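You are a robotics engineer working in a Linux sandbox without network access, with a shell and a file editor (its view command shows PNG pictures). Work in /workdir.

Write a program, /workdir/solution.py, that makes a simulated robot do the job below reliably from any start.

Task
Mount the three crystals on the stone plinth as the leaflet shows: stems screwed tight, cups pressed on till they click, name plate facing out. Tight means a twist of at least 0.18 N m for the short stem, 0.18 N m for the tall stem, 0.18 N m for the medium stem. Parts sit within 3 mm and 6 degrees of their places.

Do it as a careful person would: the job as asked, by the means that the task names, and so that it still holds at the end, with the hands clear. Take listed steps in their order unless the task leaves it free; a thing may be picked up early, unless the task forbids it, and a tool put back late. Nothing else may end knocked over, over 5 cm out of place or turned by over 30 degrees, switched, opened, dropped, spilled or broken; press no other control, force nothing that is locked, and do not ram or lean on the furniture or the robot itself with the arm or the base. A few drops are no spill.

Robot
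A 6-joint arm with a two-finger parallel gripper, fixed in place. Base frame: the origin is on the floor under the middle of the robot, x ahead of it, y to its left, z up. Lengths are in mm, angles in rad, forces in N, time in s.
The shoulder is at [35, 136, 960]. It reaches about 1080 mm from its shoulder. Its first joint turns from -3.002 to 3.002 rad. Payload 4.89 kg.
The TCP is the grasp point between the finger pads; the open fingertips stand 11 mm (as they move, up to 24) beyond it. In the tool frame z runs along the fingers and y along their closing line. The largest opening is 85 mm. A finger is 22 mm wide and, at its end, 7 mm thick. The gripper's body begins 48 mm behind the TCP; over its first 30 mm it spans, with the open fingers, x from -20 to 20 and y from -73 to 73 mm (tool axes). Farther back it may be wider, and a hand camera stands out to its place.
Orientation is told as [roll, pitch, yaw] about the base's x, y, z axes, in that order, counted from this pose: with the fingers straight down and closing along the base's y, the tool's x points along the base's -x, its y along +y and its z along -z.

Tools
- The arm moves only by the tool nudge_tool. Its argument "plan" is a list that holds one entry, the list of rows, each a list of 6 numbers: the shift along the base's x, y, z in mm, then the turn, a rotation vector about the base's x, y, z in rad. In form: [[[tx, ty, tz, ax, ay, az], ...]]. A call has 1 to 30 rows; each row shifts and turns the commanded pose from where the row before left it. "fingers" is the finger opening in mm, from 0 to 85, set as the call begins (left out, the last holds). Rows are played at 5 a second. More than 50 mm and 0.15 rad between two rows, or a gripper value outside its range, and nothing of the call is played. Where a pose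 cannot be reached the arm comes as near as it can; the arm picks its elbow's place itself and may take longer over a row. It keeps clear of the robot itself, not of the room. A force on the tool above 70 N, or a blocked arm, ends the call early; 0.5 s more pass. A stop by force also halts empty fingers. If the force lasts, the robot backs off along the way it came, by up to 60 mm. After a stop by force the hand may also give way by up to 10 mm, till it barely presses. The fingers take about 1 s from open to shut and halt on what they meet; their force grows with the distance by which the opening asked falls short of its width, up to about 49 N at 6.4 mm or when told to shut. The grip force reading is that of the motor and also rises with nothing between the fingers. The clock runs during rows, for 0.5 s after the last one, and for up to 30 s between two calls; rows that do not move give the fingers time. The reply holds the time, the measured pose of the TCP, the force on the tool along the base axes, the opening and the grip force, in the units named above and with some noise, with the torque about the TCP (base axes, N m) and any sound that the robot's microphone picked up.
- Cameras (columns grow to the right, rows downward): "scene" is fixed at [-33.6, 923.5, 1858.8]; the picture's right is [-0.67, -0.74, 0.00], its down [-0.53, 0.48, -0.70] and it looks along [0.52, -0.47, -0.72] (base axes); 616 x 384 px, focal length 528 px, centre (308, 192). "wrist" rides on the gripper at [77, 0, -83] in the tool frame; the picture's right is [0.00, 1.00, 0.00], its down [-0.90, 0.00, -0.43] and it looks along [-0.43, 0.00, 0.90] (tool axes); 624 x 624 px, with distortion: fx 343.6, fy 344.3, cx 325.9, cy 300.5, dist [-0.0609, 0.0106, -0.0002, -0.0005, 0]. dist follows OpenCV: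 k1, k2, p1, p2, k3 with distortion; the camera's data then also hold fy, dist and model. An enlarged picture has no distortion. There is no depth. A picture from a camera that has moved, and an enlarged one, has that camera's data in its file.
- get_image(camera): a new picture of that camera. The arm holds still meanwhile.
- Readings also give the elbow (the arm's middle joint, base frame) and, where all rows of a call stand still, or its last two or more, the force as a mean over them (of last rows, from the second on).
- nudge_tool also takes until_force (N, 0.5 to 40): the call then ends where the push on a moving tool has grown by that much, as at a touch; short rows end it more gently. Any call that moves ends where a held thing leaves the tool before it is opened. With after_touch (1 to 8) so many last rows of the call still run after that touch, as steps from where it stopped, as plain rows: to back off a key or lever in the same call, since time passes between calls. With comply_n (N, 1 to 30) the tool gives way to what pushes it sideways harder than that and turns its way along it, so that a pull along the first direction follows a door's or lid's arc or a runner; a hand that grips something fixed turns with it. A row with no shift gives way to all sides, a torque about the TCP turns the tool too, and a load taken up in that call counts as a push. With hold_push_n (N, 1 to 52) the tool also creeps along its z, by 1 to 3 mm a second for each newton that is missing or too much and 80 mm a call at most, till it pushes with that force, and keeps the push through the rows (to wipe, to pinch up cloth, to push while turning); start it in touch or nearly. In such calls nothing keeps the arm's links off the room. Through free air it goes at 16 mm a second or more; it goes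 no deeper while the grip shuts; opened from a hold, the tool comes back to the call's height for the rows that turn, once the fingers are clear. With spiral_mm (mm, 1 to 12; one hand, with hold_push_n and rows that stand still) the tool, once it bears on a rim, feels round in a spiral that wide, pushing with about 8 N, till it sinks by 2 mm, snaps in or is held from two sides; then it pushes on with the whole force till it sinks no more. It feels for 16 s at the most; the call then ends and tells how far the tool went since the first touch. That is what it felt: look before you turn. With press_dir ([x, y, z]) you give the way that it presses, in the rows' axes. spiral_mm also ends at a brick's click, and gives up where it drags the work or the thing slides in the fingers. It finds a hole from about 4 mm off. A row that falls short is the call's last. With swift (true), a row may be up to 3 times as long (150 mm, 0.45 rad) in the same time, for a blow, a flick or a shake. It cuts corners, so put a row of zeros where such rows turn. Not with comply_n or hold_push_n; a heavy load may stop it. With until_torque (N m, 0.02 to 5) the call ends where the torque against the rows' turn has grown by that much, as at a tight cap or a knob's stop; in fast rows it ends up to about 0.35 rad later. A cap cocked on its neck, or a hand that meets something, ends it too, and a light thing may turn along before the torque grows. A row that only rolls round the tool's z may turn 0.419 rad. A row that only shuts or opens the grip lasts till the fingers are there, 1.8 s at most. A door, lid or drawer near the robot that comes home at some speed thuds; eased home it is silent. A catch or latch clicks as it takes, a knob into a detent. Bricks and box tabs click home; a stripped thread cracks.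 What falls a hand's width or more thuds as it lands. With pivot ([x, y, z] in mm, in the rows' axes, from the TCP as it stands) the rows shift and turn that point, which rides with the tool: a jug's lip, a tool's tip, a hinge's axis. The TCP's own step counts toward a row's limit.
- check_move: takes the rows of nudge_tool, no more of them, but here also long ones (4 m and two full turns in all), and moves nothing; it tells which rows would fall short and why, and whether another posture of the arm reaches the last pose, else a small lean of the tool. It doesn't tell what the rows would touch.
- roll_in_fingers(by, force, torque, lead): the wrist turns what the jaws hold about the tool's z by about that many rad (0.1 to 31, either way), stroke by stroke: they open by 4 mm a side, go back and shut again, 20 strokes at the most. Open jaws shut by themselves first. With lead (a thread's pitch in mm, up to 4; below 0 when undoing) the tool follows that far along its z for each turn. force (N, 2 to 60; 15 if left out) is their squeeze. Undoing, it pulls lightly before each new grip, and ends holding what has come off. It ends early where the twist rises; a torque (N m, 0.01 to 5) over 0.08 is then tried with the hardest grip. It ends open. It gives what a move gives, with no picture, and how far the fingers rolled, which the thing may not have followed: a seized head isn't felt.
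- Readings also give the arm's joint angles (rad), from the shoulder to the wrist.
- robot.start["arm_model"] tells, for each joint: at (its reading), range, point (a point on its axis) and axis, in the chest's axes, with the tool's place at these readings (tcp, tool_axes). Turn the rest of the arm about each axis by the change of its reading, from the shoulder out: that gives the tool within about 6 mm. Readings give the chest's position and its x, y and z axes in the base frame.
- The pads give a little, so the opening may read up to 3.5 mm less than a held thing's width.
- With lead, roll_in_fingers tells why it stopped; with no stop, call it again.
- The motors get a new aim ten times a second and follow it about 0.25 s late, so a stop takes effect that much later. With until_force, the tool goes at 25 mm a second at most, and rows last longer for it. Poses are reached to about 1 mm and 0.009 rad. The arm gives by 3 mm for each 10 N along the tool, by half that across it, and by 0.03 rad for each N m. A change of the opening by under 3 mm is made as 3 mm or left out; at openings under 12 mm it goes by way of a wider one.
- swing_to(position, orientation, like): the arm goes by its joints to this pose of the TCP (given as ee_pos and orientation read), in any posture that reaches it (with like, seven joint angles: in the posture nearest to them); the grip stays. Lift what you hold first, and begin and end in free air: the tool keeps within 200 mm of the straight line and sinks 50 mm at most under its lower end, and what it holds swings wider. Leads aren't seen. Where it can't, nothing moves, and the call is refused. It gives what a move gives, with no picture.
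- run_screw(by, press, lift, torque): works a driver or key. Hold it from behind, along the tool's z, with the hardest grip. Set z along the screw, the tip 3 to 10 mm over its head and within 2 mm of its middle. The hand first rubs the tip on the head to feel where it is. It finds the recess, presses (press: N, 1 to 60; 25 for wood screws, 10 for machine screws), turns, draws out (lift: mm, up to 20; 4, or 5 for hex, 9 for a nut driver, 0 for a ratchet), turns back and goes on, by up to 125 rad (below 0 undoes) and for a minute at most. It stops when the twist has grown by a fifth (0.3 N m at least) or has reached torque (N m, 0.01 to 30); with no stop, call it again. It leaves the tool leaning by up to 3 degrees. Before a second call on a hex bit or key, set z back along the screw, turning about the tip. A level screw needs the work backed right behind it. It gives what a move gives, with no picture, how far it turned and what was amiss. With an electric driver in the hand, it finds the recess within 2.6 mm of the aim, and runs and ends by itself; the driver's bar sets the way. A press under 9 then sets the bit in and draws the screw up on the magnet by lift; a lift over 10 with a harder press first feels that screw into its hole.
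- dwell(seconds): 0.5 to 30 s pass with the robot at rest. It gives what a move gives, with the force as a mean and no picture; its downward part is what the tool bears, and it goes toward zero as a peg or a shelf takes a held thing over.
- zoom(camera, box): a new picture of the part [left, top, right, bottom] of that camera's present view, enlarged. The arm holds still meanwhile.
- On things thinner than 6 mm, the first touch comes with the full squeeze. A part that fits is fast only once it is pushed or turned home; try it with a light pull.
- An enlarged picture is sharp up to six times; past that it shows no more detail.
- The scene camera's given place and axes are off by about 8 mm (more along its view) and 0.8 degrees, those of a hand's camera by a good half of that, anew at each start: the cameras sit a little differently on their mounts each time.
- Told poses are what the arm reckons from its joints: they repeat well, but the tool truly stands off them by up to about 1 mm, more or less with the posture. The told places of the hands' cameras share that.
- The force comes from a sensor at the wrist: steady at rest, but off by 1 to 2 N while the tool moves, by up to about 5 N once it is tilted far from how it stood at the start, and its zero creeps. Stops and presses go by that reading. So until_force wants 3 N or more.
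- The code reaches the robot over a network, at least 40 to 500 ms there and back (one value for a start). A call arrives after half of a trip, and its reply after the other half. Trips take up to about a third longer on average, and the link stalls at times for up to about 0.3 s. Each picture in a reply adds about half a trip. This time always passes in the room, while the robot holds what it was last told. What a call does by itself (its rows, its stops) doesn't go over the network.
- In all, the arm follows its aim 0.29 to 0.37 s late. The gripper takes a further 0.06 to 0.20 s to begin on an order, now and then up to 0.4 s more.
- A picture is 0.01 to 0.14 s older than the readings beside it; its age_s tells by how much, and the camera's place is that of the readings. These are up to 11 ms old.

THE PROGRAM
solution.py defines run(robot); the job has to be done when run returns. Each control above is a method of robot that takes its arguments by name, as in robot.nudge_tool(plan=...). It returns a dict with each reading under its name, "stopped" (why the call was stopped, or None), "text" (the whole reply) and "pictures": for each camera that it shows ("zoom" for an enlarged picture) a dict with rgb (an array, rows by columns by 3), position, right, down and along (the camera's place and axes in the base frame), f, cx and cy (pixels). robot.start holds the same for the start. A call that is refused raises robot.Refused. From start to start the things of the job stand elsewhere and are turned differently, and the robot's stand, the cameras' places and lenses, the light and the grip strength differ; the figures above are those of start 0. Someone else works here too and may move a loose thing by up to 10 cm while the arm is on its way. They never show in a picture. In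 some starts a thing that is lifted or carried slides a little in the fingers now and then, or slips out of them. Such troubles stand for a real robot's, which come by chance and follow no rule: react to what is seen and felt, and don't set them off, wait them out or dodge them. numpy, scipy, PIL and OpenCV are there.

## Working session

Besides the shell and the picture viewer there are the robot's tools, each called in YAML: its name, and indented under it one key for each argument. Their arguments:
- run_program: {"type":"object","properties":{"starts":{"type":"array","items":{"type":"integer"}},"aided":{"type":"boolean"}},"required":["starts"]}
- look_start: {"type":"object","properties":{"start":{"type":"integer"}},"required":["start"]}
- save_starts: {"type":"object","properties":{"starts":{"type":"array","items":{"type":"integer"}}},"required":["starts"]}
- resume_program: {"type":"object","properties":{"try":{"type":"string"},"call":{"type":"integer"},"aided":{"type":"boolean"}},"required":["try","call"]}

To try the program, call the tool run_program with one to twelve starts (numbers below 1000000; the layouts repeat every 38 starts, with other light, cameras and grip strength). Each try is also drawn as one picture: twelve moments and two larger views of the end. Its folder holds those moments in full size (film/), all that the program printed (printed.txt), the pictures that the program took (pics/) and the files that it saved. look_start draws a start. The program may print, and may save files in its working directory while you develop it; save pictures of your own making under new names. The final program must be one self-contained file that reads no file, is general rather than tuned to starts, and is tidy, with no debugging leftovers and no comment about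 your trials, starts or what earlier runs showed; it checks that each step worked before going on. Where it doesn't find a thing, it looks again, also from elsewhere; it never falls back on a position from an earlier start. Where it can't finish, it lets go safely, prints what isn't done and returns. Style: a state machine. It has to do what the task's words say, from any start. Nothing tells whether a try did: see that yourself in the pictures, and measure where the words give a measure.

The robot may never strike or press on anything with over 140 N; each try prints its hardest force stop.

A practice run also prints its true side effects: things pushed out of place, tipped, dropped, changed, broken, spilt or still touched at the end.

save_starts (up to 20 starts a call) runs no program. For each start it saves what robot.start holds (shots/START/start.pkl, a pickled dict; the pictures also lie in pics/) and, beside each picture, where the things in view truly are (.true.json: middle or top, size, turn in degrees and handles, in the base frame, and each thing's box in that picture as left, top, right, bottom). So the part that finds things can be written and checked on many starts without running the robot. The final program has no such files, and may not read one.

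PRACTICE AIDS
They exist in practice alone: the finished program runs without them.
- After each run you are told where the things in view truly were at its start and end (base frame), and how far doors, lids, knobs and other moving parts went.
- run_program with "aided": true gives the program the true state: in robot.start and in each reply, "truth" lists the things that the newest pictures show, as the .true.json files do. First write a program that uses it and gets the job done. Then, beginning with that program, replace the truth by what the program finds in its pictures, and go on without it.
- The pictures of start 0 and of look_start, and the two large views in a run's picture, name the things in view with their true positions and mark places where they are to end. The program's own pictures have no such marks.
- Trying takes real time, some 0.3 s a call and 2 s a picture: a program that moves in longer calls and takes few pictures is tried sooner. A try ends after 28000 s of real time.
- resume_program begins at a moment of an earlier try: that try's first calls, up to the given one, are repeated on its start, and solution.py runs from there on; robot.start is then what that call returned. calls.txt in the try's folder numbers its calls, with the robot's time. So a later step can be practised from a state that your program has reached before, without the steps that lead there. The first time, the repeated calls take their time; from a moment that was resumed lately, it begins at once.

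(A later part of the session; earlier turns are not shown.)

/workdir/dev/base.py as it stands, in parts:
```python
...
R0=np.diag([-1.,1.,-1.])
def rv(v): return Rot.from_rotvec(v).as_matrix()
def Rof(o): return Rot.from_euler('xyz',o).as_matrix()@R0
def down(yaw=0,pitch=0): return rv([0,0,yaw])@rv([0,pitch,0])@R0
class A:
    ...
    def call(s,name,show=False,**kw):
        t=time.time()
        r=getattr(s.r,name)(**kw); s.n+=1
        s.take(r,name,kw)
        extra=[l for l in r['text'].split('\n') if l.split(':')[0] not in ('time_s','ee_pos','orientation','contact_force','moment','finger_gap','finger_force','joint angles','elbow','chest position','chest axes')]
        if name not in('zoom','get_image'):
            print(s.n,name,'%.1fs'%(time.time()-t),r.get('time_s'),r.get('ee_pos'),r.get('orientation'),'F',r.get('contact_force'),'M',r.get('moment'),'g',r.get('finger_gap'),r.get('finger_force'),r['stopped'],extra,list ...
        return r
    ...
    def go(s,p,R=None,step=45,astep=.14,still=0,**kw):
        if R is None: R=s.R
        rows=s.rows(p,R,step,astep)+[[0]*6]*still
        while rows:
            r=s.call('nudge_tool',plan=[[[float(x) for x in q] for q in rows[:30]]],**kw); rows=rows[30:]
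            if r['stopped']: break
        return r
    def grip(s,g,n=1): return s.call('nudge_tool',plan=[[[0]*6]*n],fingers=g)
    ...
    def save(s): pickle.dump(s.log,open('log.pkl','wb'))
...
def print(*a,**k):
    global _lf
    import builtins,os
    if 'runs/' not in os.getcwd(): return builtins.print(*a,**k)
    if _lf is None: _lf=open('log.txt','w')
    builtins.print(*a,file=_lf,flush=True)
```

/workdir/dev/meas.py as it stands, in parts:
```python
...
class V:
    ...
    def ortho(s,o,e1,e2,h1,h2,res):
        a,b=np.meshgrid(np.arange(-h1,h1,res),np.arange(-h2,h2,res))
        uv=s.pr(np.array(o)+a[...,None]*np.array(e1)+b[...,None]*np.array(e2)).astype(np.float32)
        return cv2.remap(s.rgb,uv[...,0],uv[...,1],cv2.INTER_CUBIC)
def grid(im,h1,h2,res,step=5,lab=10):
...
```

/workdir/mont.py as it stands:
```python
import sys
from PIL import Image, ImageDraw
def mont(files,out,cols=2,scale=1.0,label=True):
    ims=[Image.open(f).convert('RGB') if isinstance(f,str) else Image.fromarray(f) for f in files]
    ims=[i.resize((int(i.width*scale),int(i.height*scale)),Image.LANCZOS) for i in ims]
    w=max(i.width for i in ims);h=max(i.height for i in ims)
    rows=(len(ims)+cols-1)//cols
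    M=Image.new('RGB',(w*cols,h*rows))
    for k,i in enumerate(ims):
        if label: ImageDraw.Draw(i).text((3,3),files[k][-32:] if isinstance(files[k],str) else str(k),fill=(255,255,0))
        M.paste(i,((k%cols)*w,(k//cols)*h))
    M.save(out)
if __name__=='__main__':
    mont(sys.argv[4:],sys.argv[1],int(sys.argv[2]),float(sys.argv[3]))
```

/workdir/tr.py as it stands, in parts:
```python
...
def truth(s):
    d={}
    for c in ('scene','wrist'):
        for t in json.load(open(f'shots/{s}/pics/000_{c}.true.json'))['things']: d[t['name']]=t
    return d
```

View /tmp/m.png

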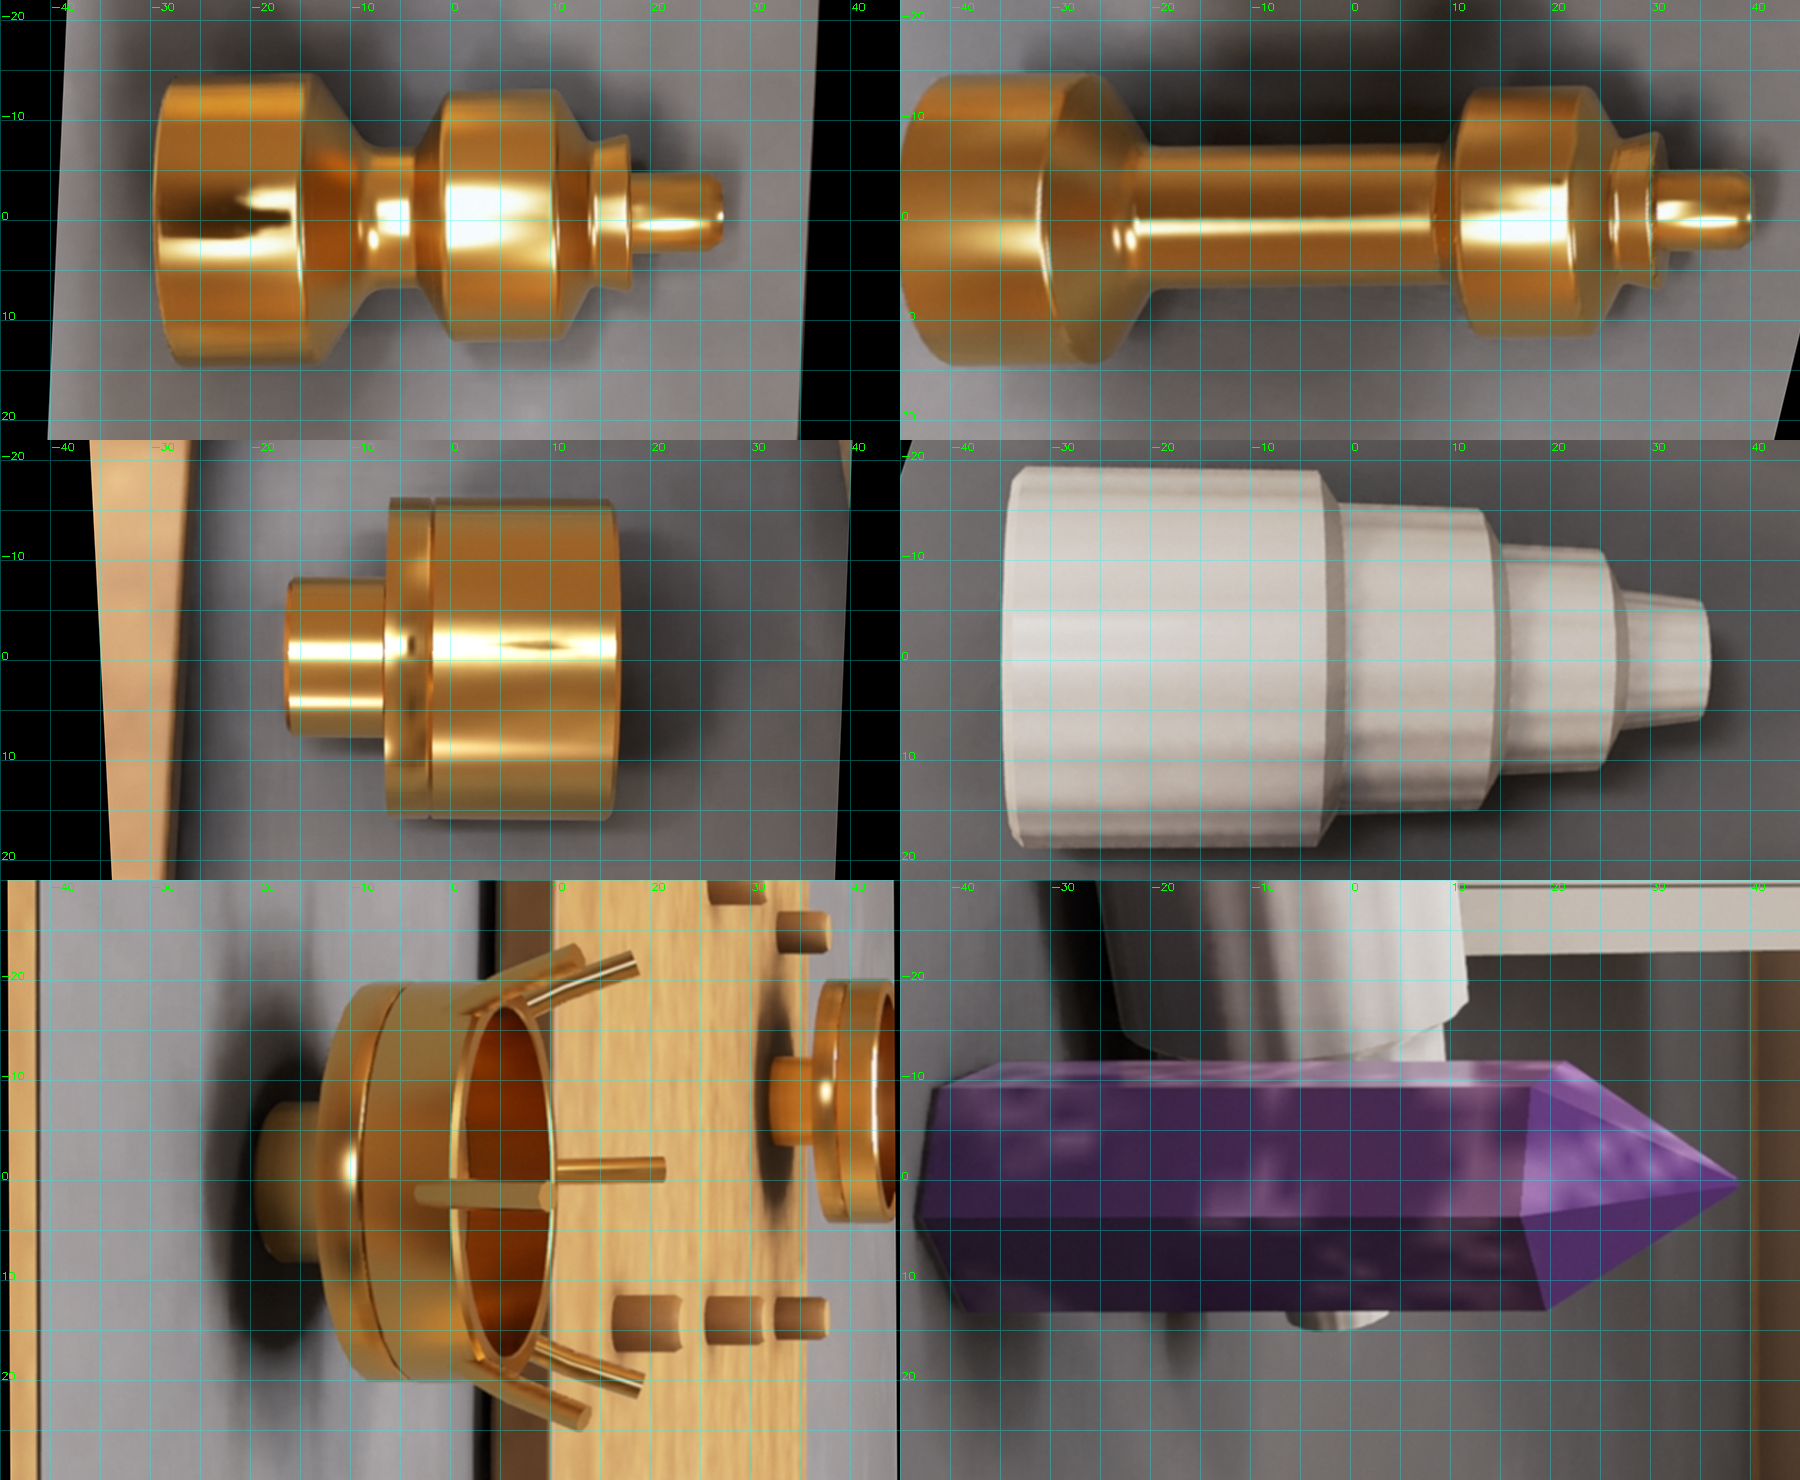

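```bash
cd /workdir; cat > dev/e3lib.py <<'EOF'
def ax(yaw,tilt): 
    y,t=np.radians([yaw,tilt]); return np.array([np.cos(y)*np.sin(t),np.sin(y)*np.sin(t),np.cos(t)])
Z=np.array([0,0,1.])
def tip(g): return 11+np.sqrt(57.5**2-(g/2-5.5)**2)-44
PL=np.array([780.6,266.9,773.4]); PY=-1.4424; PR=rv([0,0,PY])
def tr(a,n): t=a.truth[n]; print('    TRUE',n,t['centre'],t['yaw'],t['tilt'],t['foot_top_z'])
def settle(a,p,R=None,**k):
    if R is None: R=a.R
    a.go(p,R,still=2,**k); return a.go(p,R,still=1)
def hand(a): a.call('zoom',camera='wrist',box=[200,220,452,472])
def upright(a,name,foot,axis,s0,w0,width,spot,yaw):
    w=Z-axis*(axis@Z); w/=np.linalg.norm(w)
    z=-(axis+w)/2**.5; x=(axis-w)/2**.5
    if x[0]>0: x=-x
    R=np.array([x,np.cross(z,x),z]).T
    p=foot+axis*s0+w*w0-z*tip(width)
    a.go([a.p[0],a.p[1],960]); a.go(p-z*50+[0,0,140],R,fingers=width+20); settle(a,p-z*30,R); hand(a)
    a.go(p,R,step=5,until_force=6,still=2); a.grip(0); a.grip(0,3); tr(a,name); hand(a)
    p,R=a.p,a.R
    a.go(p+[0,0,100],step=15); a.grip(0,3); tr(a,name); hand(a)
    w2=-ax(yaw,90)
    Q=np.array([Z,w2,np.cross(Z,w2)]).T@np.array([axis,w,np.cross(axis,w)])
    R2=Q@R; p2=np.array(spot)+Q@(p-foot)
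    a.go(p2+[0,0,100],R2); settle(a,p2+[0,0,8],R2); tr(a,name); hand(a)
    a.go(p2-[0,0,4],R2,step=1.5,until_force=4); tr(a,name)
    a.grip(width+20); a.go(a.p-R2[:,2]*60); tr(a,name); a.go(a.p+[0,0,80])
def mount(a,name,L,x):
    c=np.array(a.truth[name]['centre']); R=down(0)
    p=np.array([c[0],c[1]+.5,739.5+L-6])
    a.go(p+[0,0,70],R,fingers=45); settle(a,p+[0,0,30],R); a.go(p,R,step=5,until_force=6,still=2); a.grip(0); a.grip(0,3); hand(a)
    a.go(p+[0,0,130],R,step=20); 
    q=PL+PR@[x,14.7,15+L-6]
    a.go(q+[0,0,80],R); settle(a,q+[0,0,3],R); tr(a,name); hand(a)
    a.go(q-[0,0,12],R,step=1,until_force=5); tr(a,name)
    a.call('nudge_tool',plan=[[[0]*6]*3],hold_push_n=8,spiral_mm=4); tr(a,name)
    for i in range(3):
        r=a.call('roll_in_fingers',by=31,lead=1.25,torque=.25); tr(a,name); tr(a,'stone plinth')
        if 'twist' in r['text'] or r['stopped']: break
    a.grip(50); a.go(a.p+[0,0,80]); 
EOF
cat > dev/e3.py <<'EOF'
def run(robot):
    a=A(robot)
    R=down(np.radians(-68)); p=np.array([639,263.5,758.5-3+tip(44)])
    a.go(p+[0,0,80],R,fingers=60); settle(a,p+[0,0,25],R); a.go(p,R,step=5,until_force=6,still=2); a.grip(0); a.grip(0,3); hand(a)
    a.go(p+[0,0,50],R,step=15,still=3); tr(a,'step plate'); hand(a)
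    R=down(PY); q=PL+PR@[0,14.7,tip(44)-3]
    a.go(q+[0,0,40],R); settle(a,q+[0,0,19],R); tr(a,'step plate'); hand(a)
    a.go(q-[0,0,1],R,step=1.5,until_force=6); tr(a,'step plate'); a.grip(56); a.go(a.p+[0,0,100]); tr(a,'step plate')
    A1=ax(182,95)
    upright(a,'short stem',np.array([577,424.5,752.4])-27*A1,A1,54-29.3,-3.2,25,[540,370,739.5],0)
    mount(a,'short stem',54,-80)
    a.save()
EOF
cat dev/base.py dev/e3lib.py dev/e3.py > solution.py
cat > lg.sh <<'EOF'
d=$(ls -d /workdir/runs/* | tail -1); sed -e "s/\"joints allow[^\"]*\",\? \?//; s/nudge_tool/N/; s/ None / /; s/ \[\]//g; s/, /,/g" $d/log.txt
EOF
```

```text
(no output)
```

run_program:
  starts: [0]
  aided: true

```text
start 0: the program ran to its end; ended at 103 s after 53 calls; force stops 0; side effects: cs short on the floor; picture: runs/006_start0/film.png
truly, at the start (base frame, mm): stone plinth middle [781.0, 266.0, 764.0], turned -83.0 degrees; step plate middle [639.0, 263.0, 761.0], turned -68.0 degrees; name plate middle [812.0, 29.0, 765.0], turned -89.0 degrees; rose quartz ball middle [650.0, -35.0, 774.0], turned 91.0 degrees; amethyst point middle [842.0, -109.0, 778.0], turned 43.0 degrees; selenite tower middle [881.0, -93.0, 759.0], turned 24.0 degrees; short stem middle [577.0, 424.0, 753.0], turned -108.0 degrees; claw cup middle [599.0, 521.0, 757.0], turned 3.0 degrees; tall stem middle [827.0, 667.0, 753.0], turned 146.0 degrees; deep cup middle [744.0, 437.0, 756.0], turned 179.0 degrees; medium stem middle [698.0, 657.0, 753.0], turned -166.0 degrees; wide cup middle [833.0, 535.0, 760.0], turned -66.0 degrees; plate rest middle [639.0, 263.0, 749.0], turned -68.0 degrees; crystal board middle [737.0, 28.0, 749.0], turned -89.0 degrees
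truly, at the end (base frame, mm): stone plinth middle [781.0, 266.0, 764.0], turned -83.0 degrees; step plate middle [795.0, 269.0, 776.0], turned -83.0 degrees; name plate middle [812.0, 29.0, 765.0], turned -89.0 degrees; rose quartz ball middle [650.0, -35.0, 774.0], turned 91.0 degrees; amethyst point middle [842.0, -109.0, 778.0], turned 43.0 degrees; selenite tower middle [881.0, -93.0, 759.0], turned 24.0 degrees; claw cup middle [599.0, 521.0, 757.0], turned 3.0 degrees; tall stem middle [827.0, 667.0, 753.0], turned 146.0 degrees; deep cup middle [744.0, 437.0, 756.0], turned 179.0 degrees; medium stem middle [698.0, 657.0, 753.0], turned -166.0 degrees; wide cup middle [833.0, 535.0, 760.0], turned -66.0 degrees; plate rest middle [639.0, 263.0, 749.0], turned -68.0 degrees; peg board middle [772.0, 534.0, 749.0], turned -92.0 degrees; crystal stand leaflet middle [1003.0, 139.0, 873.0], turned -84.0 degrees; crystal board middle [737.0, 28.0, 749.0], turned -89.0 degrees; blue plug middle [748.0, 754.0, 746.0], turned -90.0 degrees
```

```bash
cd /workdir; sh lg.sh; d=$(ls -d runs/* | tail -1);  python3 mont.py /tmp/m.png 5 0.55 $d/pics/*zoom.png
```

```text
1 N 1.4s 2.6 [639.0,264.2,857.8] [-0.002,-0.003,-1.187] F [-0.1,-0.5,0.2] M [0.08,-0.02,-0.01] g 60.5 0.1
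2 N 0.8s 4.2 [638.5,263.2,803.1] [0.004,0.002,-1.189] F [-0.2,-0.1,-0.2] M [0.02,-0.04,-0.01] g 60.5 0.1 ['mean force: [0.17,-0.07,-0.44]',]
3 N 0.6s 5.3 [639.3,263.9,802.3] [0.004,0.002,-1.187] F [-0.3,-0.5,-0.1] M [0.07,-0.05,0.0] g 60.5 0.0
4 N 1.4s 7.5 [638.6,263.0,778.2] [-0.003,-0.002,-1.188] F [0.0,-0.4,0.6] M [0.07,-0.02,0.0] g 60.5 0.2 ['mean force: [-0.08,-0.4,0.21]',]
5 N 2.8s 9.7 [638.6,263.0,778.4] [-0.003,-0.002,-1.188] F [0.3,-0.1,0.4] M [-0.04,0.04,0.01] g 44.1 48.5 ['mean force: [-0.13,-0.45,0.59]',]
6 N 2.2s 11.0 [638.6,263.0,778.4] [-0.003,-0.003,-1.187] F [-1.2,-0.1,0.9] M [-0.05,-0.06,-0.01] g 44.1 48.3 ['mean force: [-0.38,-0.56,0.75]',]
8 N 3.1s 13.3 [639.1,263.8,827.1] [-0.003,-0.002,-1.187] F [-0.3,-0.2,-4.5] M [0.04,-0.04,-0.02] g 44.1 48.3 ['mean force: [-0.3,-0.07,-4.46]',]
    TRUE step plate [639.0,264.0,810.0] -68.0 0 [808.0,813.0]
10 N 2.4s 15.0 [795.6,268.2,832.0] [0.0,0.002,-1.44] F [-0.1,-0.1,-4.4] M [0.01,-0.02,-0.01] g 44.1 48.5
11 N 1.6s 16.3 [794.5,268.9,811.9] [0.0,0.002,-1.44] F [-0.2,-0.3,-3.7] M [0.04,-0.04,0.01] g 44.1 48.3 ['mean force: [-0.13,-0.05,-4.08]',]
12 N 1.7s 17.5 [795.5,268.2,811.5] [0.0,0.002,-1.449] F [-0.4,-0.1,-4.0] M [0.03,-0.06,0.0] g 44.1 48.5
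    TRUE step plate [795.0,268.0,795.0] -83.0 0 [792.0,798.0]
14 N 5.4s 21.2 [795.3,268.9,795.9] [0.0,0.002,-1.443] F [0.2,-0.1,-2.4] M [0.03,0.01,-0.02] g 44.1 48.7 stopped in row 14: the force on the tool changed by as much as was asked; the commanded pose now lies on the row's line,as far along as the tool got ["stopped in row 14: the force on the tool changed by as much as was asked; the commanded pose now lies on the row's line,as far along as the tool got"]
    TRUE step plate [795.0,269.0,779.0] -83.0 0 [776.0,783.0]
15 N 1.1s 22.4 [795.3,268.9,796.0] [0.0,0.002,-1.443] F [0.2,-0.2,-0.2] M [0.04,0.02,-0.01] g 56.9 0.1 ['mean force: [0.17,-0.23,-0.64]',]
16 N 1.0s 23.7 [795.0,268.9,895.8] [0.0,0.002,-1.443] F [-0.3,0.0,-0.5] M [0.01,-0.03,-0.04] g 56.9 0.1
    TRUE step plate [795.0,269.0,776.0] -83.0 0 [774.0,779.0]
17 N 0.7s 24.9 [795.2,268.7,959.6] [0.0,0.002,-1.443] F [0.0,0.0,-0.8] M [-0.01,0.0,-0.02] g 56.9 0.0
18 N 1.7s 28.1 [522.6,422.4,937.5] [-0.002,-0.876,0.037] F [1.3,0.7,-1.0] M [-0.04,-0.02,-0.14] g 44.9 0.0
19 N 1.2s 30.0 [538.3,423.7,783.6] [-0.003,-0.876,0.037] F [0.7,0.8,-0.3] M [-0.04,0.0,-0.13] g 44.9 0.1 ['mean force: [0.92,0.79,-0.35]',]
20 N 0.6s 31.2 [538.5,422.7,784.7] [0.005,-0.869,0.028] F [0.8,1.1,-0.6] M [-0.08,-0.02,-0.19] g 44.9 0.1
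22 N 1.4s 33.9 [560.9,424.5,764.8] [-0.004,-0.875,0.045] F [0.2,0.8,-0.2] M [-0.05,-0.02,-0.15] g 44.9 0.0 ['mean force: [0.61,0.73,-0.47]',]
23 N 1.3s 35.4 [560.9,424.5,764.8] [-0.004,-0.875,0.045] F [0.7,0.6,-0.1] M [-0.03,0.02,-0.12] g 24.6 49.0 ['mean force: [0.62,0.64,-0.37]',]
24 N 1.1s 36.8 [560.9,424.5,764.8] [-0.004,-0.875,0.045] F [0.4,0.5,-0.6] M [-0.03,-0.03,-0.13] g 24.6 49.2 ['mean force: [0.59,0.66,-0.32]',]
    TRUE short stem [577.0,425.0,753.0] -111.0 95 [734.0,772.0]
26 N 1.6s 38.7 [560.2,423.6,852.4] [-0.004,-0.876,0.045] F [1.0,0.8,-0.8] M [-0.04,-0.02,-0.18] g 0.0 31.8 stopped in row 7: the held thing left the tool; the commanded pose is now the measured one ['stopped in row 7: the held thing left the tool; the commanded pose is now the measured one']
27 N 1.1s 40.1 [560.3,423.6,852.2] [-0.004,-0.874,0.045] F [1.0,1.0,-0.8] M [-0.06,-0.01,-0.2] g 0.0 39.0 ['mean force: [0.97,0.71,-1.0]','heard: thud,thud,thud']
    TRUE short stem [522.0,446.0,13.0] 92.0 95 [-9.0,36.0]
29 N 3.7s 45.6 [525.7,368.7,881.9] [0.011,0.78,-3.131] F [0.8,0.9,-0.7] M [-0.07,0.0,-0.15] g 0.0 38.8
30 N 1.3s 47.3 [526.2,369.1,789.8] [0.011,0.78,-3.131] F [0.8,0.6,-0.2] M [-0.04,0.05,-0.11] g 0.0 39.0 ['mean force: [1.08,0.47,-0.27]',]
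31 N 0.7s 48.5 [526.2,369.1,789.9] [0.011,0.78,-3.131] F [0.9,0.5,-0.1] M [-0.02,0.07,-0.1] g 0.0 39.8
    TRUE short stem [522.0,446.0,13.0] 92.0 95 [-9.0,36.0]
33 N 1.7s 51.2 [526.2,369.1,776.9] [0.008,0.789,-3.138] F [0.8,0.4,-0.3] M [-0.02,0.03,-0.09] g 0.0 39.7
    TRUE short stem [522.0,446.0,13.0] 92.0 95 [-9.0,36.0]
34 N 1.1s 52.9 [526.2,369.1,776.9] [0.008,0.789,-3.138] F [1.1,0.3,0.0] M [0.0,0.08,-0.08] g 44.9 0.1 ['mean force: [0.92,0.36,-0.13]',]
35 N 0.6s 54.0 [483.9,369.8,819.3] [0.008,0.789,-3.138] F [1.3,0.6,-1.2] M [-0.01,0.0,-0.14] g 44.9 0.0
    TRUE short stem [522.0,446.0,13.0] 92.0 95 [-9.0,36.0]
36 N 0.6s 55.2 [483.3,369.3,899.6] [0.009,0.787,-3.138] F [0.5,0.3,-1.2] M [-0.01,-0.13,-0.12] g 44.9 0.0
37 N 2.7s 60.6 [523.2,448.3,858.4] [-0.002,0.004,-0.003] F [0.1,-0.2,0.0] M [0.05,-0.01,-0.01] g 44.9 0.2
38 N 1.0s 61.9 [521.5,445.8,816.8] [0.0,0.003,0.004] F [0.2,-0.1,0.0] M [0.02,0.04,0.0] g 44.9 0.0 ['mean force: [0.41,-0.04,-0.16]',]
39 N 0.6s 63.1 [522.5,447.2,818.0] [0.0,-0.005,-0.004] F [-0.2,-0.1,-0.5] M [0.02,-0.02,0.0] g 44.9 0.0
40 N 1.5s 65.8 [521.7,446.4,787.0] [0.0,-0.003,-0.004] F [0.1,-0.2,0.1] M [0.02,0.0,-0.01] g 44.9 0.0 ['mean force: [0.23,-0.14,0.04]',]
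41 N 1.1s 67.4 [521.8,446.4,787.0] [0.005,0.0,0.004] F [0.4,-0.3,-0.1] M [0.07,0.05,-0.01] g 0.0 39.4 ['mean force: [0.25,-0.19,-0.13]',]
42 N 0.9s 68.7 [521.8,446.4,787.0] [0.005,0.0,0.004] F [0.2,-0.4,0.1] M [0.08,0.01,-0.01] g 0.0 38.9 ['mean force: [0.33,-0.21,-0.11]',]
44 N 1.5s 71.0 [521.7,446.2,917.1] [0.0,0.003,0.003] F [-0.3,-0.1,-0.6] M [0.04,-0.03,-0.02] g 0.0 39.0
45 N 1.7s 73.2 [784.5,347.9,917.0] [-0.005,0.002,-0.004] F [-0.3,-0.3,-0.3] M [0.03,-0.05,-0.01] g 0.0 39.6
46 N 1.0s 74.7 [785.3,348.2,838.7] [0.0,-0.005,-0.003] F [-0.4,0.1,0.4] M [-0.01,-0.06,0.01] g 0.0 39.5 ['mean force: [0.27,-0.01,-0.14]',]
47 N 0.7s 75.9 [785.3,348.3,840.0] [0.005,0.002,0.005] F [0.1,-0.2,-0.2] M [0.04,0.01,0.01] g 0.0 39.3
    TRUE short stem [522.0,446.0,13.0] 92.0 95 [-9.0,36.0]
49 N 2.5s 80.0 [784.6,348.3,823.9] [-0.004,0.002,-0.002] F [0.1,-0.1,0.0] M [0.03,0.02,0.02] g 0.0 39.9
    TRUE short stem [522.0,446.0,13.0] 92.0 95 [-9.0,36.0]
50 N 21.0s 97.9 [786.8,343.7,812.7] [0.002,-0.002,-0.001] F [0.8,2.3,7.6] M [0.04,0.06,-0.03] g 0.0 39.6 ['mean force: [0.28,1.47,7.3]','the tool went since the first touch: [2.3,-4.4,0.0]']
    TRUE short stem [522.0,446.0,13.0] 92.0 95 [-9.0,36.0]
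51 roll_in_fingers 2.6s 100.2 [786.2,343.7,813.0] [-0.003,0.002,-0.002] F [0.2,0.0,-0.7] M [0.02,0.03,-0.02] g 0.0 39.4 the jaws are shut,and hold nothing ['mean force: [0.61,0.45,1.13]','fingers rolled: 0.0','strokes: 0','stopped: the jaws are shut,and hold nothing']
    TRUE short stem [522.0,446.0,13.0] 92.0 95 [-9.0,36.0]
    TRUE stone plinth [781.0,266.0,764.0] -83.0 0 [740.0,789.0]
52 N 1.3s 101.9 [786.2,343.6,813.1] [-0.003,0.0,-0.002] F [0.3,-0.2,-0.4] M [0.04,0.05,-0.02] g 49.9 0.1 ['mean force: [0.21,-0.11,-0.43]',]
53 N 0.7s 103.1 [786.0,343.7,892.7] [-0.003,0.0,-0.002] F [0.0,-0.2,-0.7] M [0.03,-0.02,-0.02] g 49.9 0.1
```

View /tmp/m.png

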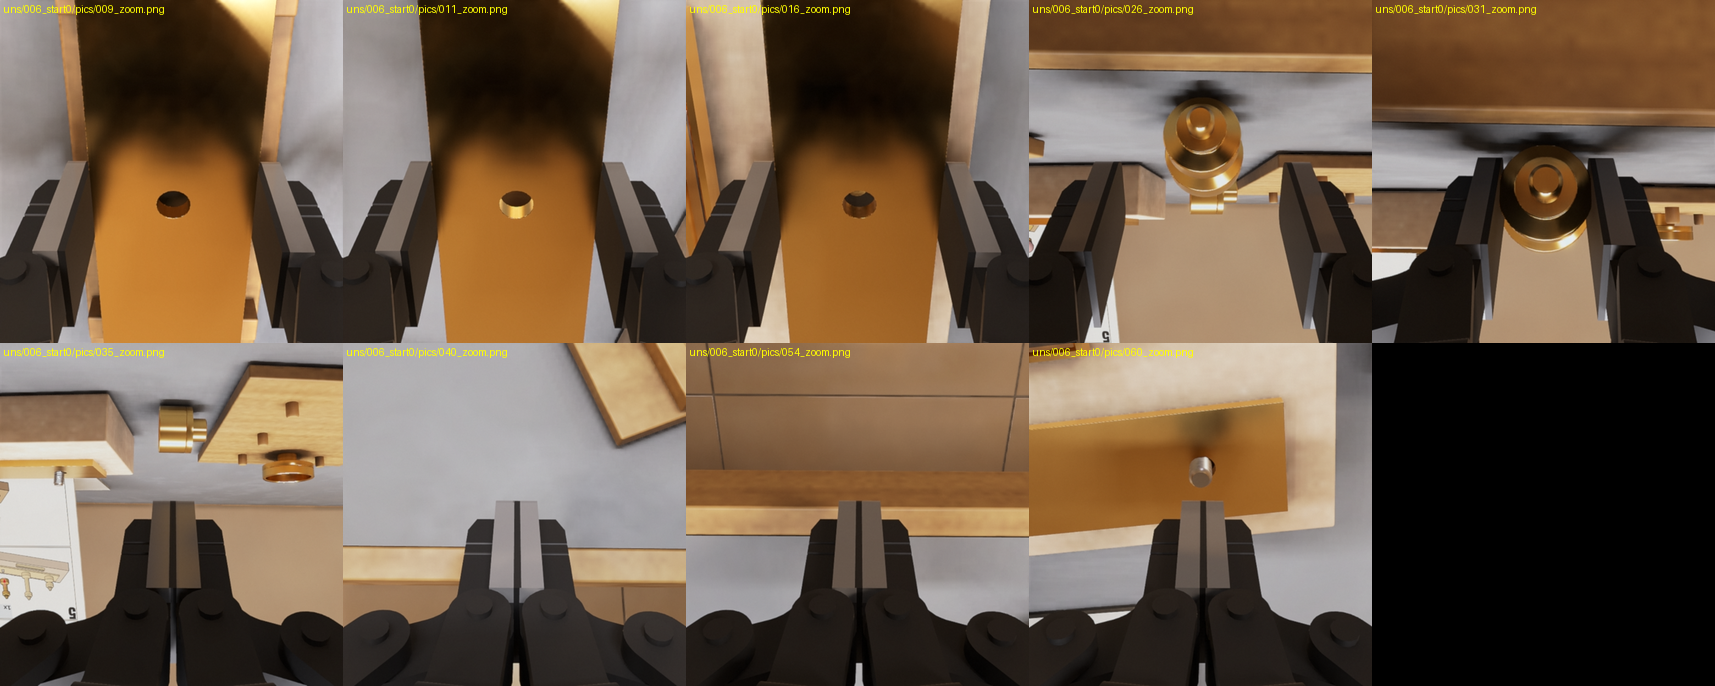

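```bash
cd /workdir; cat > dev/e4.py <<'EOF'
def run(robot):
    a=A(robot); a.grip(0)
    for i in range(12):
        r=a.go(a.p+[0,0,10],step=10); tr(a,'short stem')
        if r['stopped']: break
    a.call('dwell',seconds=1);tr(a,'short stem')
EOF
cat dev/base.py dev/e3lib.py dev/e4.py > solution.py; sed -n 22,28p runs/006_start0/calls.txt
```

```text
22 33.9 s nudge_tool
23 35.4 s nudge_tool
24 36.8 s nudge_tool
25 36.9 s zoom
26 38.7 s nudge_tool
27 40.1 s nudge_tool
28 40.2 s zoom
```

resume_program:
  try: "runs/006_start0"
  call: 24
  aided: true

```text
start 0: the program ran to its end; ended at 43 s after 6 calls; force stops 0; side effects: none; picture: runs/007_start0/film.png
truly, at the start (base frame, mm): stone plinth middle [781.0, 266.0, 764.0], turned -83.0 degrees; step plate middle [639.0, 263.0, 761.0], turned -68.0 degrees; name plate middle [812.0, 29.0, 765.0], turned -89.0 degrees; rose quartz ball middle [650.0, -35.0, 774.0], turned 91.0 degrees; amethyst point middle [842.0, -109.0, 778.0], turned 43.0 degrees; selenite tower middle [881.0, -93.0, 759.0], turned 24.0 degrees; short stem middle [577.0, 424.0, 753.0], turned -108.0 degrees; claw cup middle [599.0, 521.0, 757.0], turned 3.0 degrees; tall stem middle [827.0, 667.0, 753.0], turned 146.0 degrees; deep cup middle [744.0, 437.0, 756.0], turned 179.0 degrees; medium stem middle [698.0, 657.0, 753.0], turned -166.0 degrees; wide cup middle [833.0, 535.0, 760.0], turned -66.0 degrees; plate rest middle [639.0, 263.0, 749.0], turned -68.0 degrees; crystal board middle [737.0, 28.0, 749.0], turned -89.0 degrees
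truly, at the end (base frame, mm): stone plinth middle [781.0, 266.0, 764.0], turned -83.0 degrees; step plate middle [795.0, 269.0, 776.0], turned -83.0 degrees; name plate middle [812.0, 29.0, 765.0], turned -89.0 degrees; rose quartz ball middle [650.0, -35.0, 774.0], turned 91.0 degrees; amethyst point middle [842.0, -109.0, 778.0], turned 43.0 degrees; selenite tower middle [881.0, -93.0, 759.0], turned 24.0 degrees; short stem middle [547.0, 412.0, 753.0], turned -113.0 degrees; claw cup middle [599.0, 521.0, 757.0], turned 3.0 degrees; tall stem middle [827.0, 667.0, 753.0], turned 146.0 degrees; deep cup middle [744.0, 437.0, 756.0], turned 179.0 degrees; medium stem middle [698.0, 657.0, 753.0], turned -166.0 degrees; wide cup middle [833.0, 535.0, 760.0], turned -66.0 degrees; plate rest middle [639.0, 263.0, 749.0], turned -68.0 degrees; peg board middle [772.0, 534.0, 749.0], turned -92.0 degrees; blue lead middle [655.0, 790.0, 743.0]; blue plug middle [748.0, 754.0, 746.0], turned -90.0 degrees
```

```bash
cd /workdir; sh lg.sh
```

```text
1 N 0.9s 37.7 [560.9,424.6,764.8] [-0.004,-0.874,0.045] F [0.7,0.4,-0.5] M [-0.02,0.02,-0.11] g 24.6 48.6 ['mean force: [0.6,0.66,-0.33]',]
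2 N 0.9s 38.7 [560.7,424.6,774.5] [-0.004,-0.874,0.045] F [0.8,0.4,-2.9] M [-0.01,-0.06,-0.11] g 24.6 49.1
    TRUE short stem [577.0,425.0,763.0] -111.0 95 [744.0,782.0]
3 N 0.9s 39.6 [560.4,424.0,784.6] [-0.003,-0.872,0.045] F [1.0,0.4,-2.8] M [0.02,-0.03,-0.13] g 24.6 48.8
    TRUE short stem [577.0,425.0,773.0] -111.0 95 [754.0,792.0]
4 N 1.0s 40.5 [560.7,424.0,794.4] [-0.005,-0.872,0.045] F [1.0,0.6,-2.5] M [0.0,0.02,-0.12] g 24.6 48.9
    TRUE short stem [577.0,425.0,783.0] -111.0 95 [764.0,802.0]
5 N 1.1s 41.9 [560.7,424.1,804.6] [-0.003,-0.874,0.045] F [1.2,0.6,-0.8] M [-0.02,0.01,-0.11] g 0.0 15.5 stopped in row 1: the held thing left the tool; the commanded pose is now the measured one ['stopped in row 1: the held thing left the tool; the commanded pose is now the measured one']
    TRUE short stem [548.0,413.0,753.0] -114.0 95 [732.0,775.0]
6 dwell 1.0s 43.4 [560.7,424.1,804.5] [-0.003,-0.874,0.045] F [1.2,0.5,-1.0] M [-0.01,-0.03,-0.1] g 0.0 39.2 ['mean force: [1.11,0.55,-0.81]']
    TRUE short stem [547.0,412.0,753.0] -113.0 95 [731.0,775.0]
```

```bash
cd /workdir; cat > dev/e5.py <<'EOF'
def run(robot):
    a=A(robot); S=robot.start['pictures']['scene']; c=S['position']
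    p=np.array([600,350,1100.])
    k=0
    for mode,g in (('y',85),('x',85),('x',30),('-x',50)):
        z0=np.array([.5,-.5,-.2]); d=p+[0,0,60]-c; d/=np.linalg.norm(d)
        z=np.cross(Z,d); z/=np.linalg.norm(z); z=z*.5+np.cross(z,d)*.866*np.sign(-np.cross(z,d)[2])
        m=p-z*60; d=m-c; d/=np.linalg.norm(d); z-=d*(d@z); z/=np.linalg.norm(z)
        if mode=='y': y=d; x=np.cross(y,z)
        else: x=-d if mode=='x' else d; y=np.cross(z,x)
        R=np.array([x,y,z]).T
        try: a.call('swing_to',position=list(p),orientation=list(Rot.from_matrix(R@R0.T).as_euler('xyz')))
        except robot.Refused as e: print(e); continue
        a.grip(g)
        for mm,h in((m,45),(p-z*150,100)):
            v=mm-c; u=308+S['f']*(v@S['right'])/(v@S['along']); w=192+S['f']*(v@S['down'])/(v@S['along'])
            a.call('zoom',camera='scene',box=[int(u-h),int(max(0,w-h)),int(u+h),int(w+h)])
    a.save()
EOF
cat dev/base.py dev/e3lib.py dev/e5.py > solution.py
```

```text
(no output)
```

run_program:
  starts: [0]
  aided: true

```text
start 0: the program ran to its end; ended at 18 s after 16 calls; force stops 0; side effects: none; picture: runs/008_start0/film.png
truly, at the start (base frame, mm): stone plinth middle [781.0, 266.0, 764.0], turned -83.0 degrees; step plate middle [639.0, 263.0, 761.0], turned -68.0 degrees; name plate middle [812.0, 29.0, 765.0], turned -89.0 degrees; rose quartz ball middle [650.0, -35.0, 774.0], turned 91.0 degrees; amethyst point middle [842.0, -109.0, 778.0], turned 43.0 degrees; selenite tower middle [881.0, -93.0, 759.0], turned 24.0 degrees; short stem middle [577.0, 424.0, 753.0], turned -108.0 degrees; claw cup middle [599.0, 521.0, 757.0], turned 3.0 degrees; tall stem middle [827.0, 667.0, 753.0], turned 146.0 degrees; deep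 cup middle [744.0, 437.0, 756.0], turned 179.0 degrees; medium stem middle [698.0, 657.0, 753.0], turned -166.0 degrees; wide cup middle [833.0, 535.0, 760.0], turned -66.0 degrees; plate rest middle [639.0, 263.0, 749.0], turned -68.0 degrees; crystal board middle [737.0, 28.0, 749.0], turned -89.0 degrees
truly, at the end (base frame, mm): stone plinth middle [781.0, 266.0, 764.0], turned -83.0 degrees; step plate middle [639.0, 263.0, 761.0], turned -68.0 degrees; name plate middle [812.0, 29.0, 765.0], turned -89.0 degrees; rose quartz ball middle [650.0, -35.0, 774.0], turned 91.0 degrees; amethyst point middle [842.0, -109.0, 778.0], turned 43.0 degrees; selenite tower middle [881.0, -93.0, 759.0], turned 24.0 degrees; short stem middle [577.0, 424.0, 753.0], turned -108.0 degrees; claw cup middle [599.0, 521.0, 757.0], turned 3.0 degrees; tall stem middle [827.0, 667.0, 753.0], turned 146.0 degrees; deep cup middle [744.0, 437.0, 756.0], turned 179.0 degrees; medium stem middle [698.0, 657.0, 753.0], turned -166.0 degrees; wide cup middle [833.0, 535.0, 760.0], turned -66.0 degrees; plate rest middle [639.0, 263.0, 749.0], turned -68.0 degrees; peg board middle [772.0, 534.0, 749.0], turned -92.0 degrees
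```

```bash
cd /workdir; sh lg.sh | cut -c1-100; cd dev; cat > m3.py <<'EOF'
from meas import *
d=sorted(glob.glob('../runs/*'))[-1]
L=[r for n,k,r in pickle.load(open(d+'/log.pkl','rb')) if n=='nudge_tool']
fs=sorted(glob.glob(d+'/pics/*zoom.png')); ims=[]
for i,r in enumerate(L):
    R=Rof(r['orientation']); p=np.array(r['ee_pos']); print(r['joint angles'])
    e=R[:,0] if i==0 else R[:,1]
    ims.append(np.vstack([grid(V(fs[2*i]).ortho(p-R[:,2]*60,e,R[:,2],120,100,.5),120,100,.5,10,20),grid(V(fs[2*i+1]).ortho(p-R[:,2]*150,e,R[:,2],240,200,1),240,200,1,25,50)]))
Image.fromarray(np.hstack(ims)).save('/tmp/m.png')
EOF
python3 m3.py
```

```text
1 swing_to 2.0s 3.6 [599.6,350.3,1099.7] [-0.745,0.386,-2.674] F [0.2,0.9,0.2] M [0.01,-0.03,0.0] g 
2 N 0.5s 4.5 [599.6,350.2,1099.7] [-0.744,0.388,-2.672] F [0.4,0.9,0.0] M [0.03,-0.01,0.02] g 85.0 0
5 swing_to 1.4s 7.5 [599.9,350.2,1100.1] [0.501,0.679,-0.768] F [0.4,1.0,0.4] M [-0.02,0.01,0.05] g 
6 N 0.7s 8.4 [600.1,350.1,1100.1] [0.501,0.681,-0.77] F [0.4,0.9,0.2] M [0.0,0.01,0.04] g 85.0 0.0 [
9 swing_to 0.5s 9.7 [600.1,350.1,1100.1] [0.501,0.681,-0.77] F [0.4,0.8,0.2] M [0.02,0.01,0.04] g 85
10 N 1.0s 11.4 [600.1,350.1,1100.1] [0.501,0.681,-0.77] F [0.4,0.8,0.5] M [-0.01,0.01,0.04] g 30.4 0
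13 swing_to 2.5s 16.1 [600.0,350.4,1100.2] [-0.498,-0.683,2.367] F [0.4,1.1,0.5] M [-0.02,-0.02,0.03
14 N 1.0s 17.5 [600.0,350.4,1100.2] [-0.498,-0.683,2.367] F [0.2,0.9,0.2] M [0.02,-0.03,0.01] g 50.3
[0.072, 0.209, 0.0, 1.646, 1.847, 0.75, 2.587]
[0.072, 0.211, 0.0, 1.641, 1.836, 0.75, 1.014]
[0.072, 0.211, 0.0, 1.641, 1.836, 0.75, 1.014]
[0.072, 0.211, 0.0, 1.641, 1.84, 0.75, -2.121]
```

View /tmp/m.png

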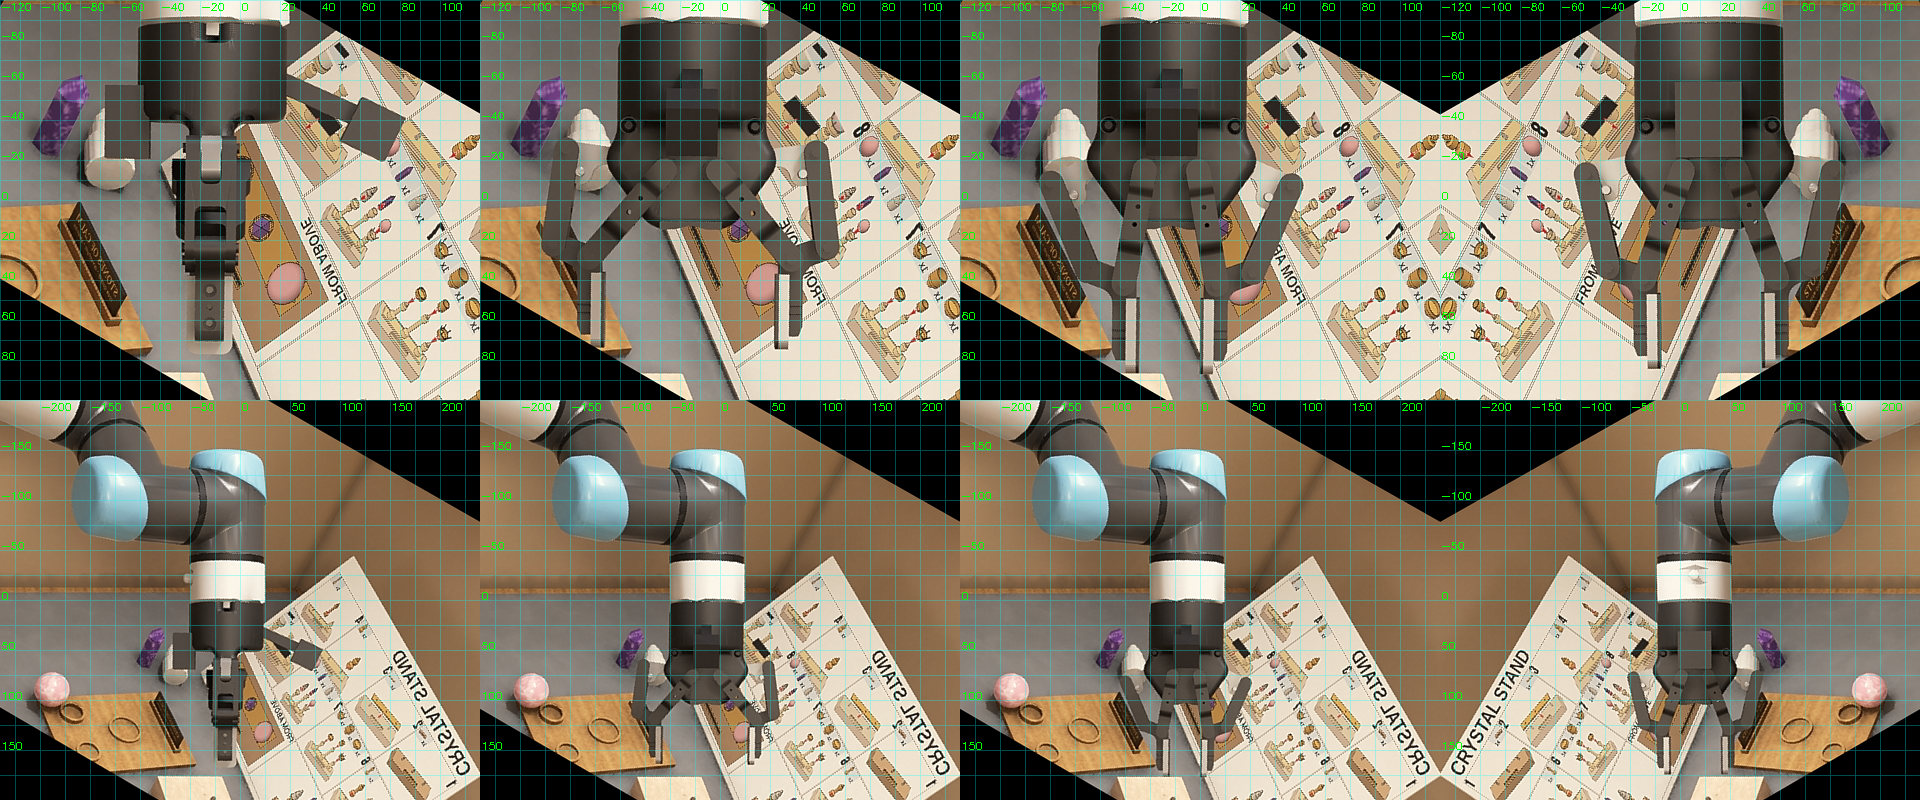

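```bash
cd /workdir
python3 - <<'EOF'
s=open('dev/e3lib.py').read()
s=s.replace("if x[0]>0: x=-x","if x[2]*up<0: x=-x").replace("spot,yaw):","spot,yaw,up=1):")
open('dev/e3lib.py','w').write(s)
EOF
cat > dev/e6.py <<'EOF'
def run(robot):
    a=A(robot)
    A1=ax(-166,92)
    upright(a,'medium stem',np.array([698,657.5,752.6])-39.5*A1,A1,79-29.3,-3.0,25,[680,400,739.5],80,-1)
    mount(a,'medium stem',79,80)
    a.save()
EOF
cat dev/base.py dev/e3lib.py dev/e6.py > solution.py
cat > lg.sh <<'EOF'
d=$(ls -d /workdir/runs/* | tail -1); sed -e "s/\"joints allow[^\"]*\",\? \?//; s/nudge_tool/N/; s/ None / /; s/\[[\"']stopped in row.*//; s/; the commanded pose.*//; s/, /,/g; s/'mean force: \(\[[^]]*\]\)',\?/\1/; s/ \[\]//g" $d/log.txt
EOF
```

```text
(no output)
```

resume_program:
  try: "runs/006_start0"
  call: 17
  aided: true

```text
start 0: the program ran to its end; ended at 104 s after 37 calls; force stops 0; side effects: none; picture: runs/009_start0/film.png
truly, at the start (base frame, mm): stone plinth middle [781.0, 266.0, 764.0], turned -83.0 degrees; step plate middle [639.0, 263.0, 761.0], turned -68.0 degrees; name plate middle [812.0, 29.0, 765.0], turned -89.0 degrees; rose quartz ball middle [650.0, -35.0, 774.0], turned 91.0 degrees; amethyst point middle [842.0, -109.0, 778.0], turned 43.0 degrees; selenite tower middle [881.0, -93.0, 759.0], turned 24.0 degrees; short stem middle [577.0, 424.0, 753.0], turned -108.0 degrees; claw cup middle [599.0, 521.0, 757.0], turned 3.0 degrees; tall stem middle [827.0, 667.0, 753.0], turned 146.0 degrees; deep cup middle [744.0, 437.0, 756.0], turned 179.0 degrees; medium stem middle [698.0, 657.0, 753.0], turned -166.0 degrees; wide cup middle [833.0, 535.0, 760.0], turned -66.0 degrees; plate rest middle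 [639.0, 263.0, 749.0], turned -68.0 degrees; crystal board middle [737.0, 28.0, 749.0], turned -89.0 degrees
truly, at the end (base frame, mm): stone plinth middle [781.0, 266.0, 764.0], turned -83.0 degrees; step plate middle [795.0, 269.0, 776.0], turned -83.0 degrees; name plate middle [812.0, 29.0, 765.0], turned -89.0 degrees; rose quartz ball middle [650.0, -35.0, 774.0], turned 91.0 degrees; amethyst point middle [842.0, -109.0, 778.0], turned 43.0 degrees; selenite tower middle [881.0, -93.0, 759.0], turned 24.0 degrees; short stem middle [577.0, 424.0, 753.0], turned -108.0 degrees; claw cup middle [599.0, 521.0, 757.0], turned 3.0 degrees; tall stem middle [827.0, 667.0, 753.0], turned 146.0 degrees; deep cup middle [744.0, 437.0, 756.0], turned 179.0 degrees; medium stem middle [684.0, 640.0, 754.0], turned -76.0 degrees; wide cup middle [833.0, 535.0, 760.0], turned -66.0 degrees; crystal stand leaflet middle [1003.0, 139.0, 873.0], turned -84.0 degrees; crystal board middle [737.0, 28.0, 749.0], turned -89.0 degrees; plate rest middle [639.0, 263.0, 749.0], turned -68.0 degrees; peg board middle [772.0, 534.0, 749.0], turned -92.0 degrees
```

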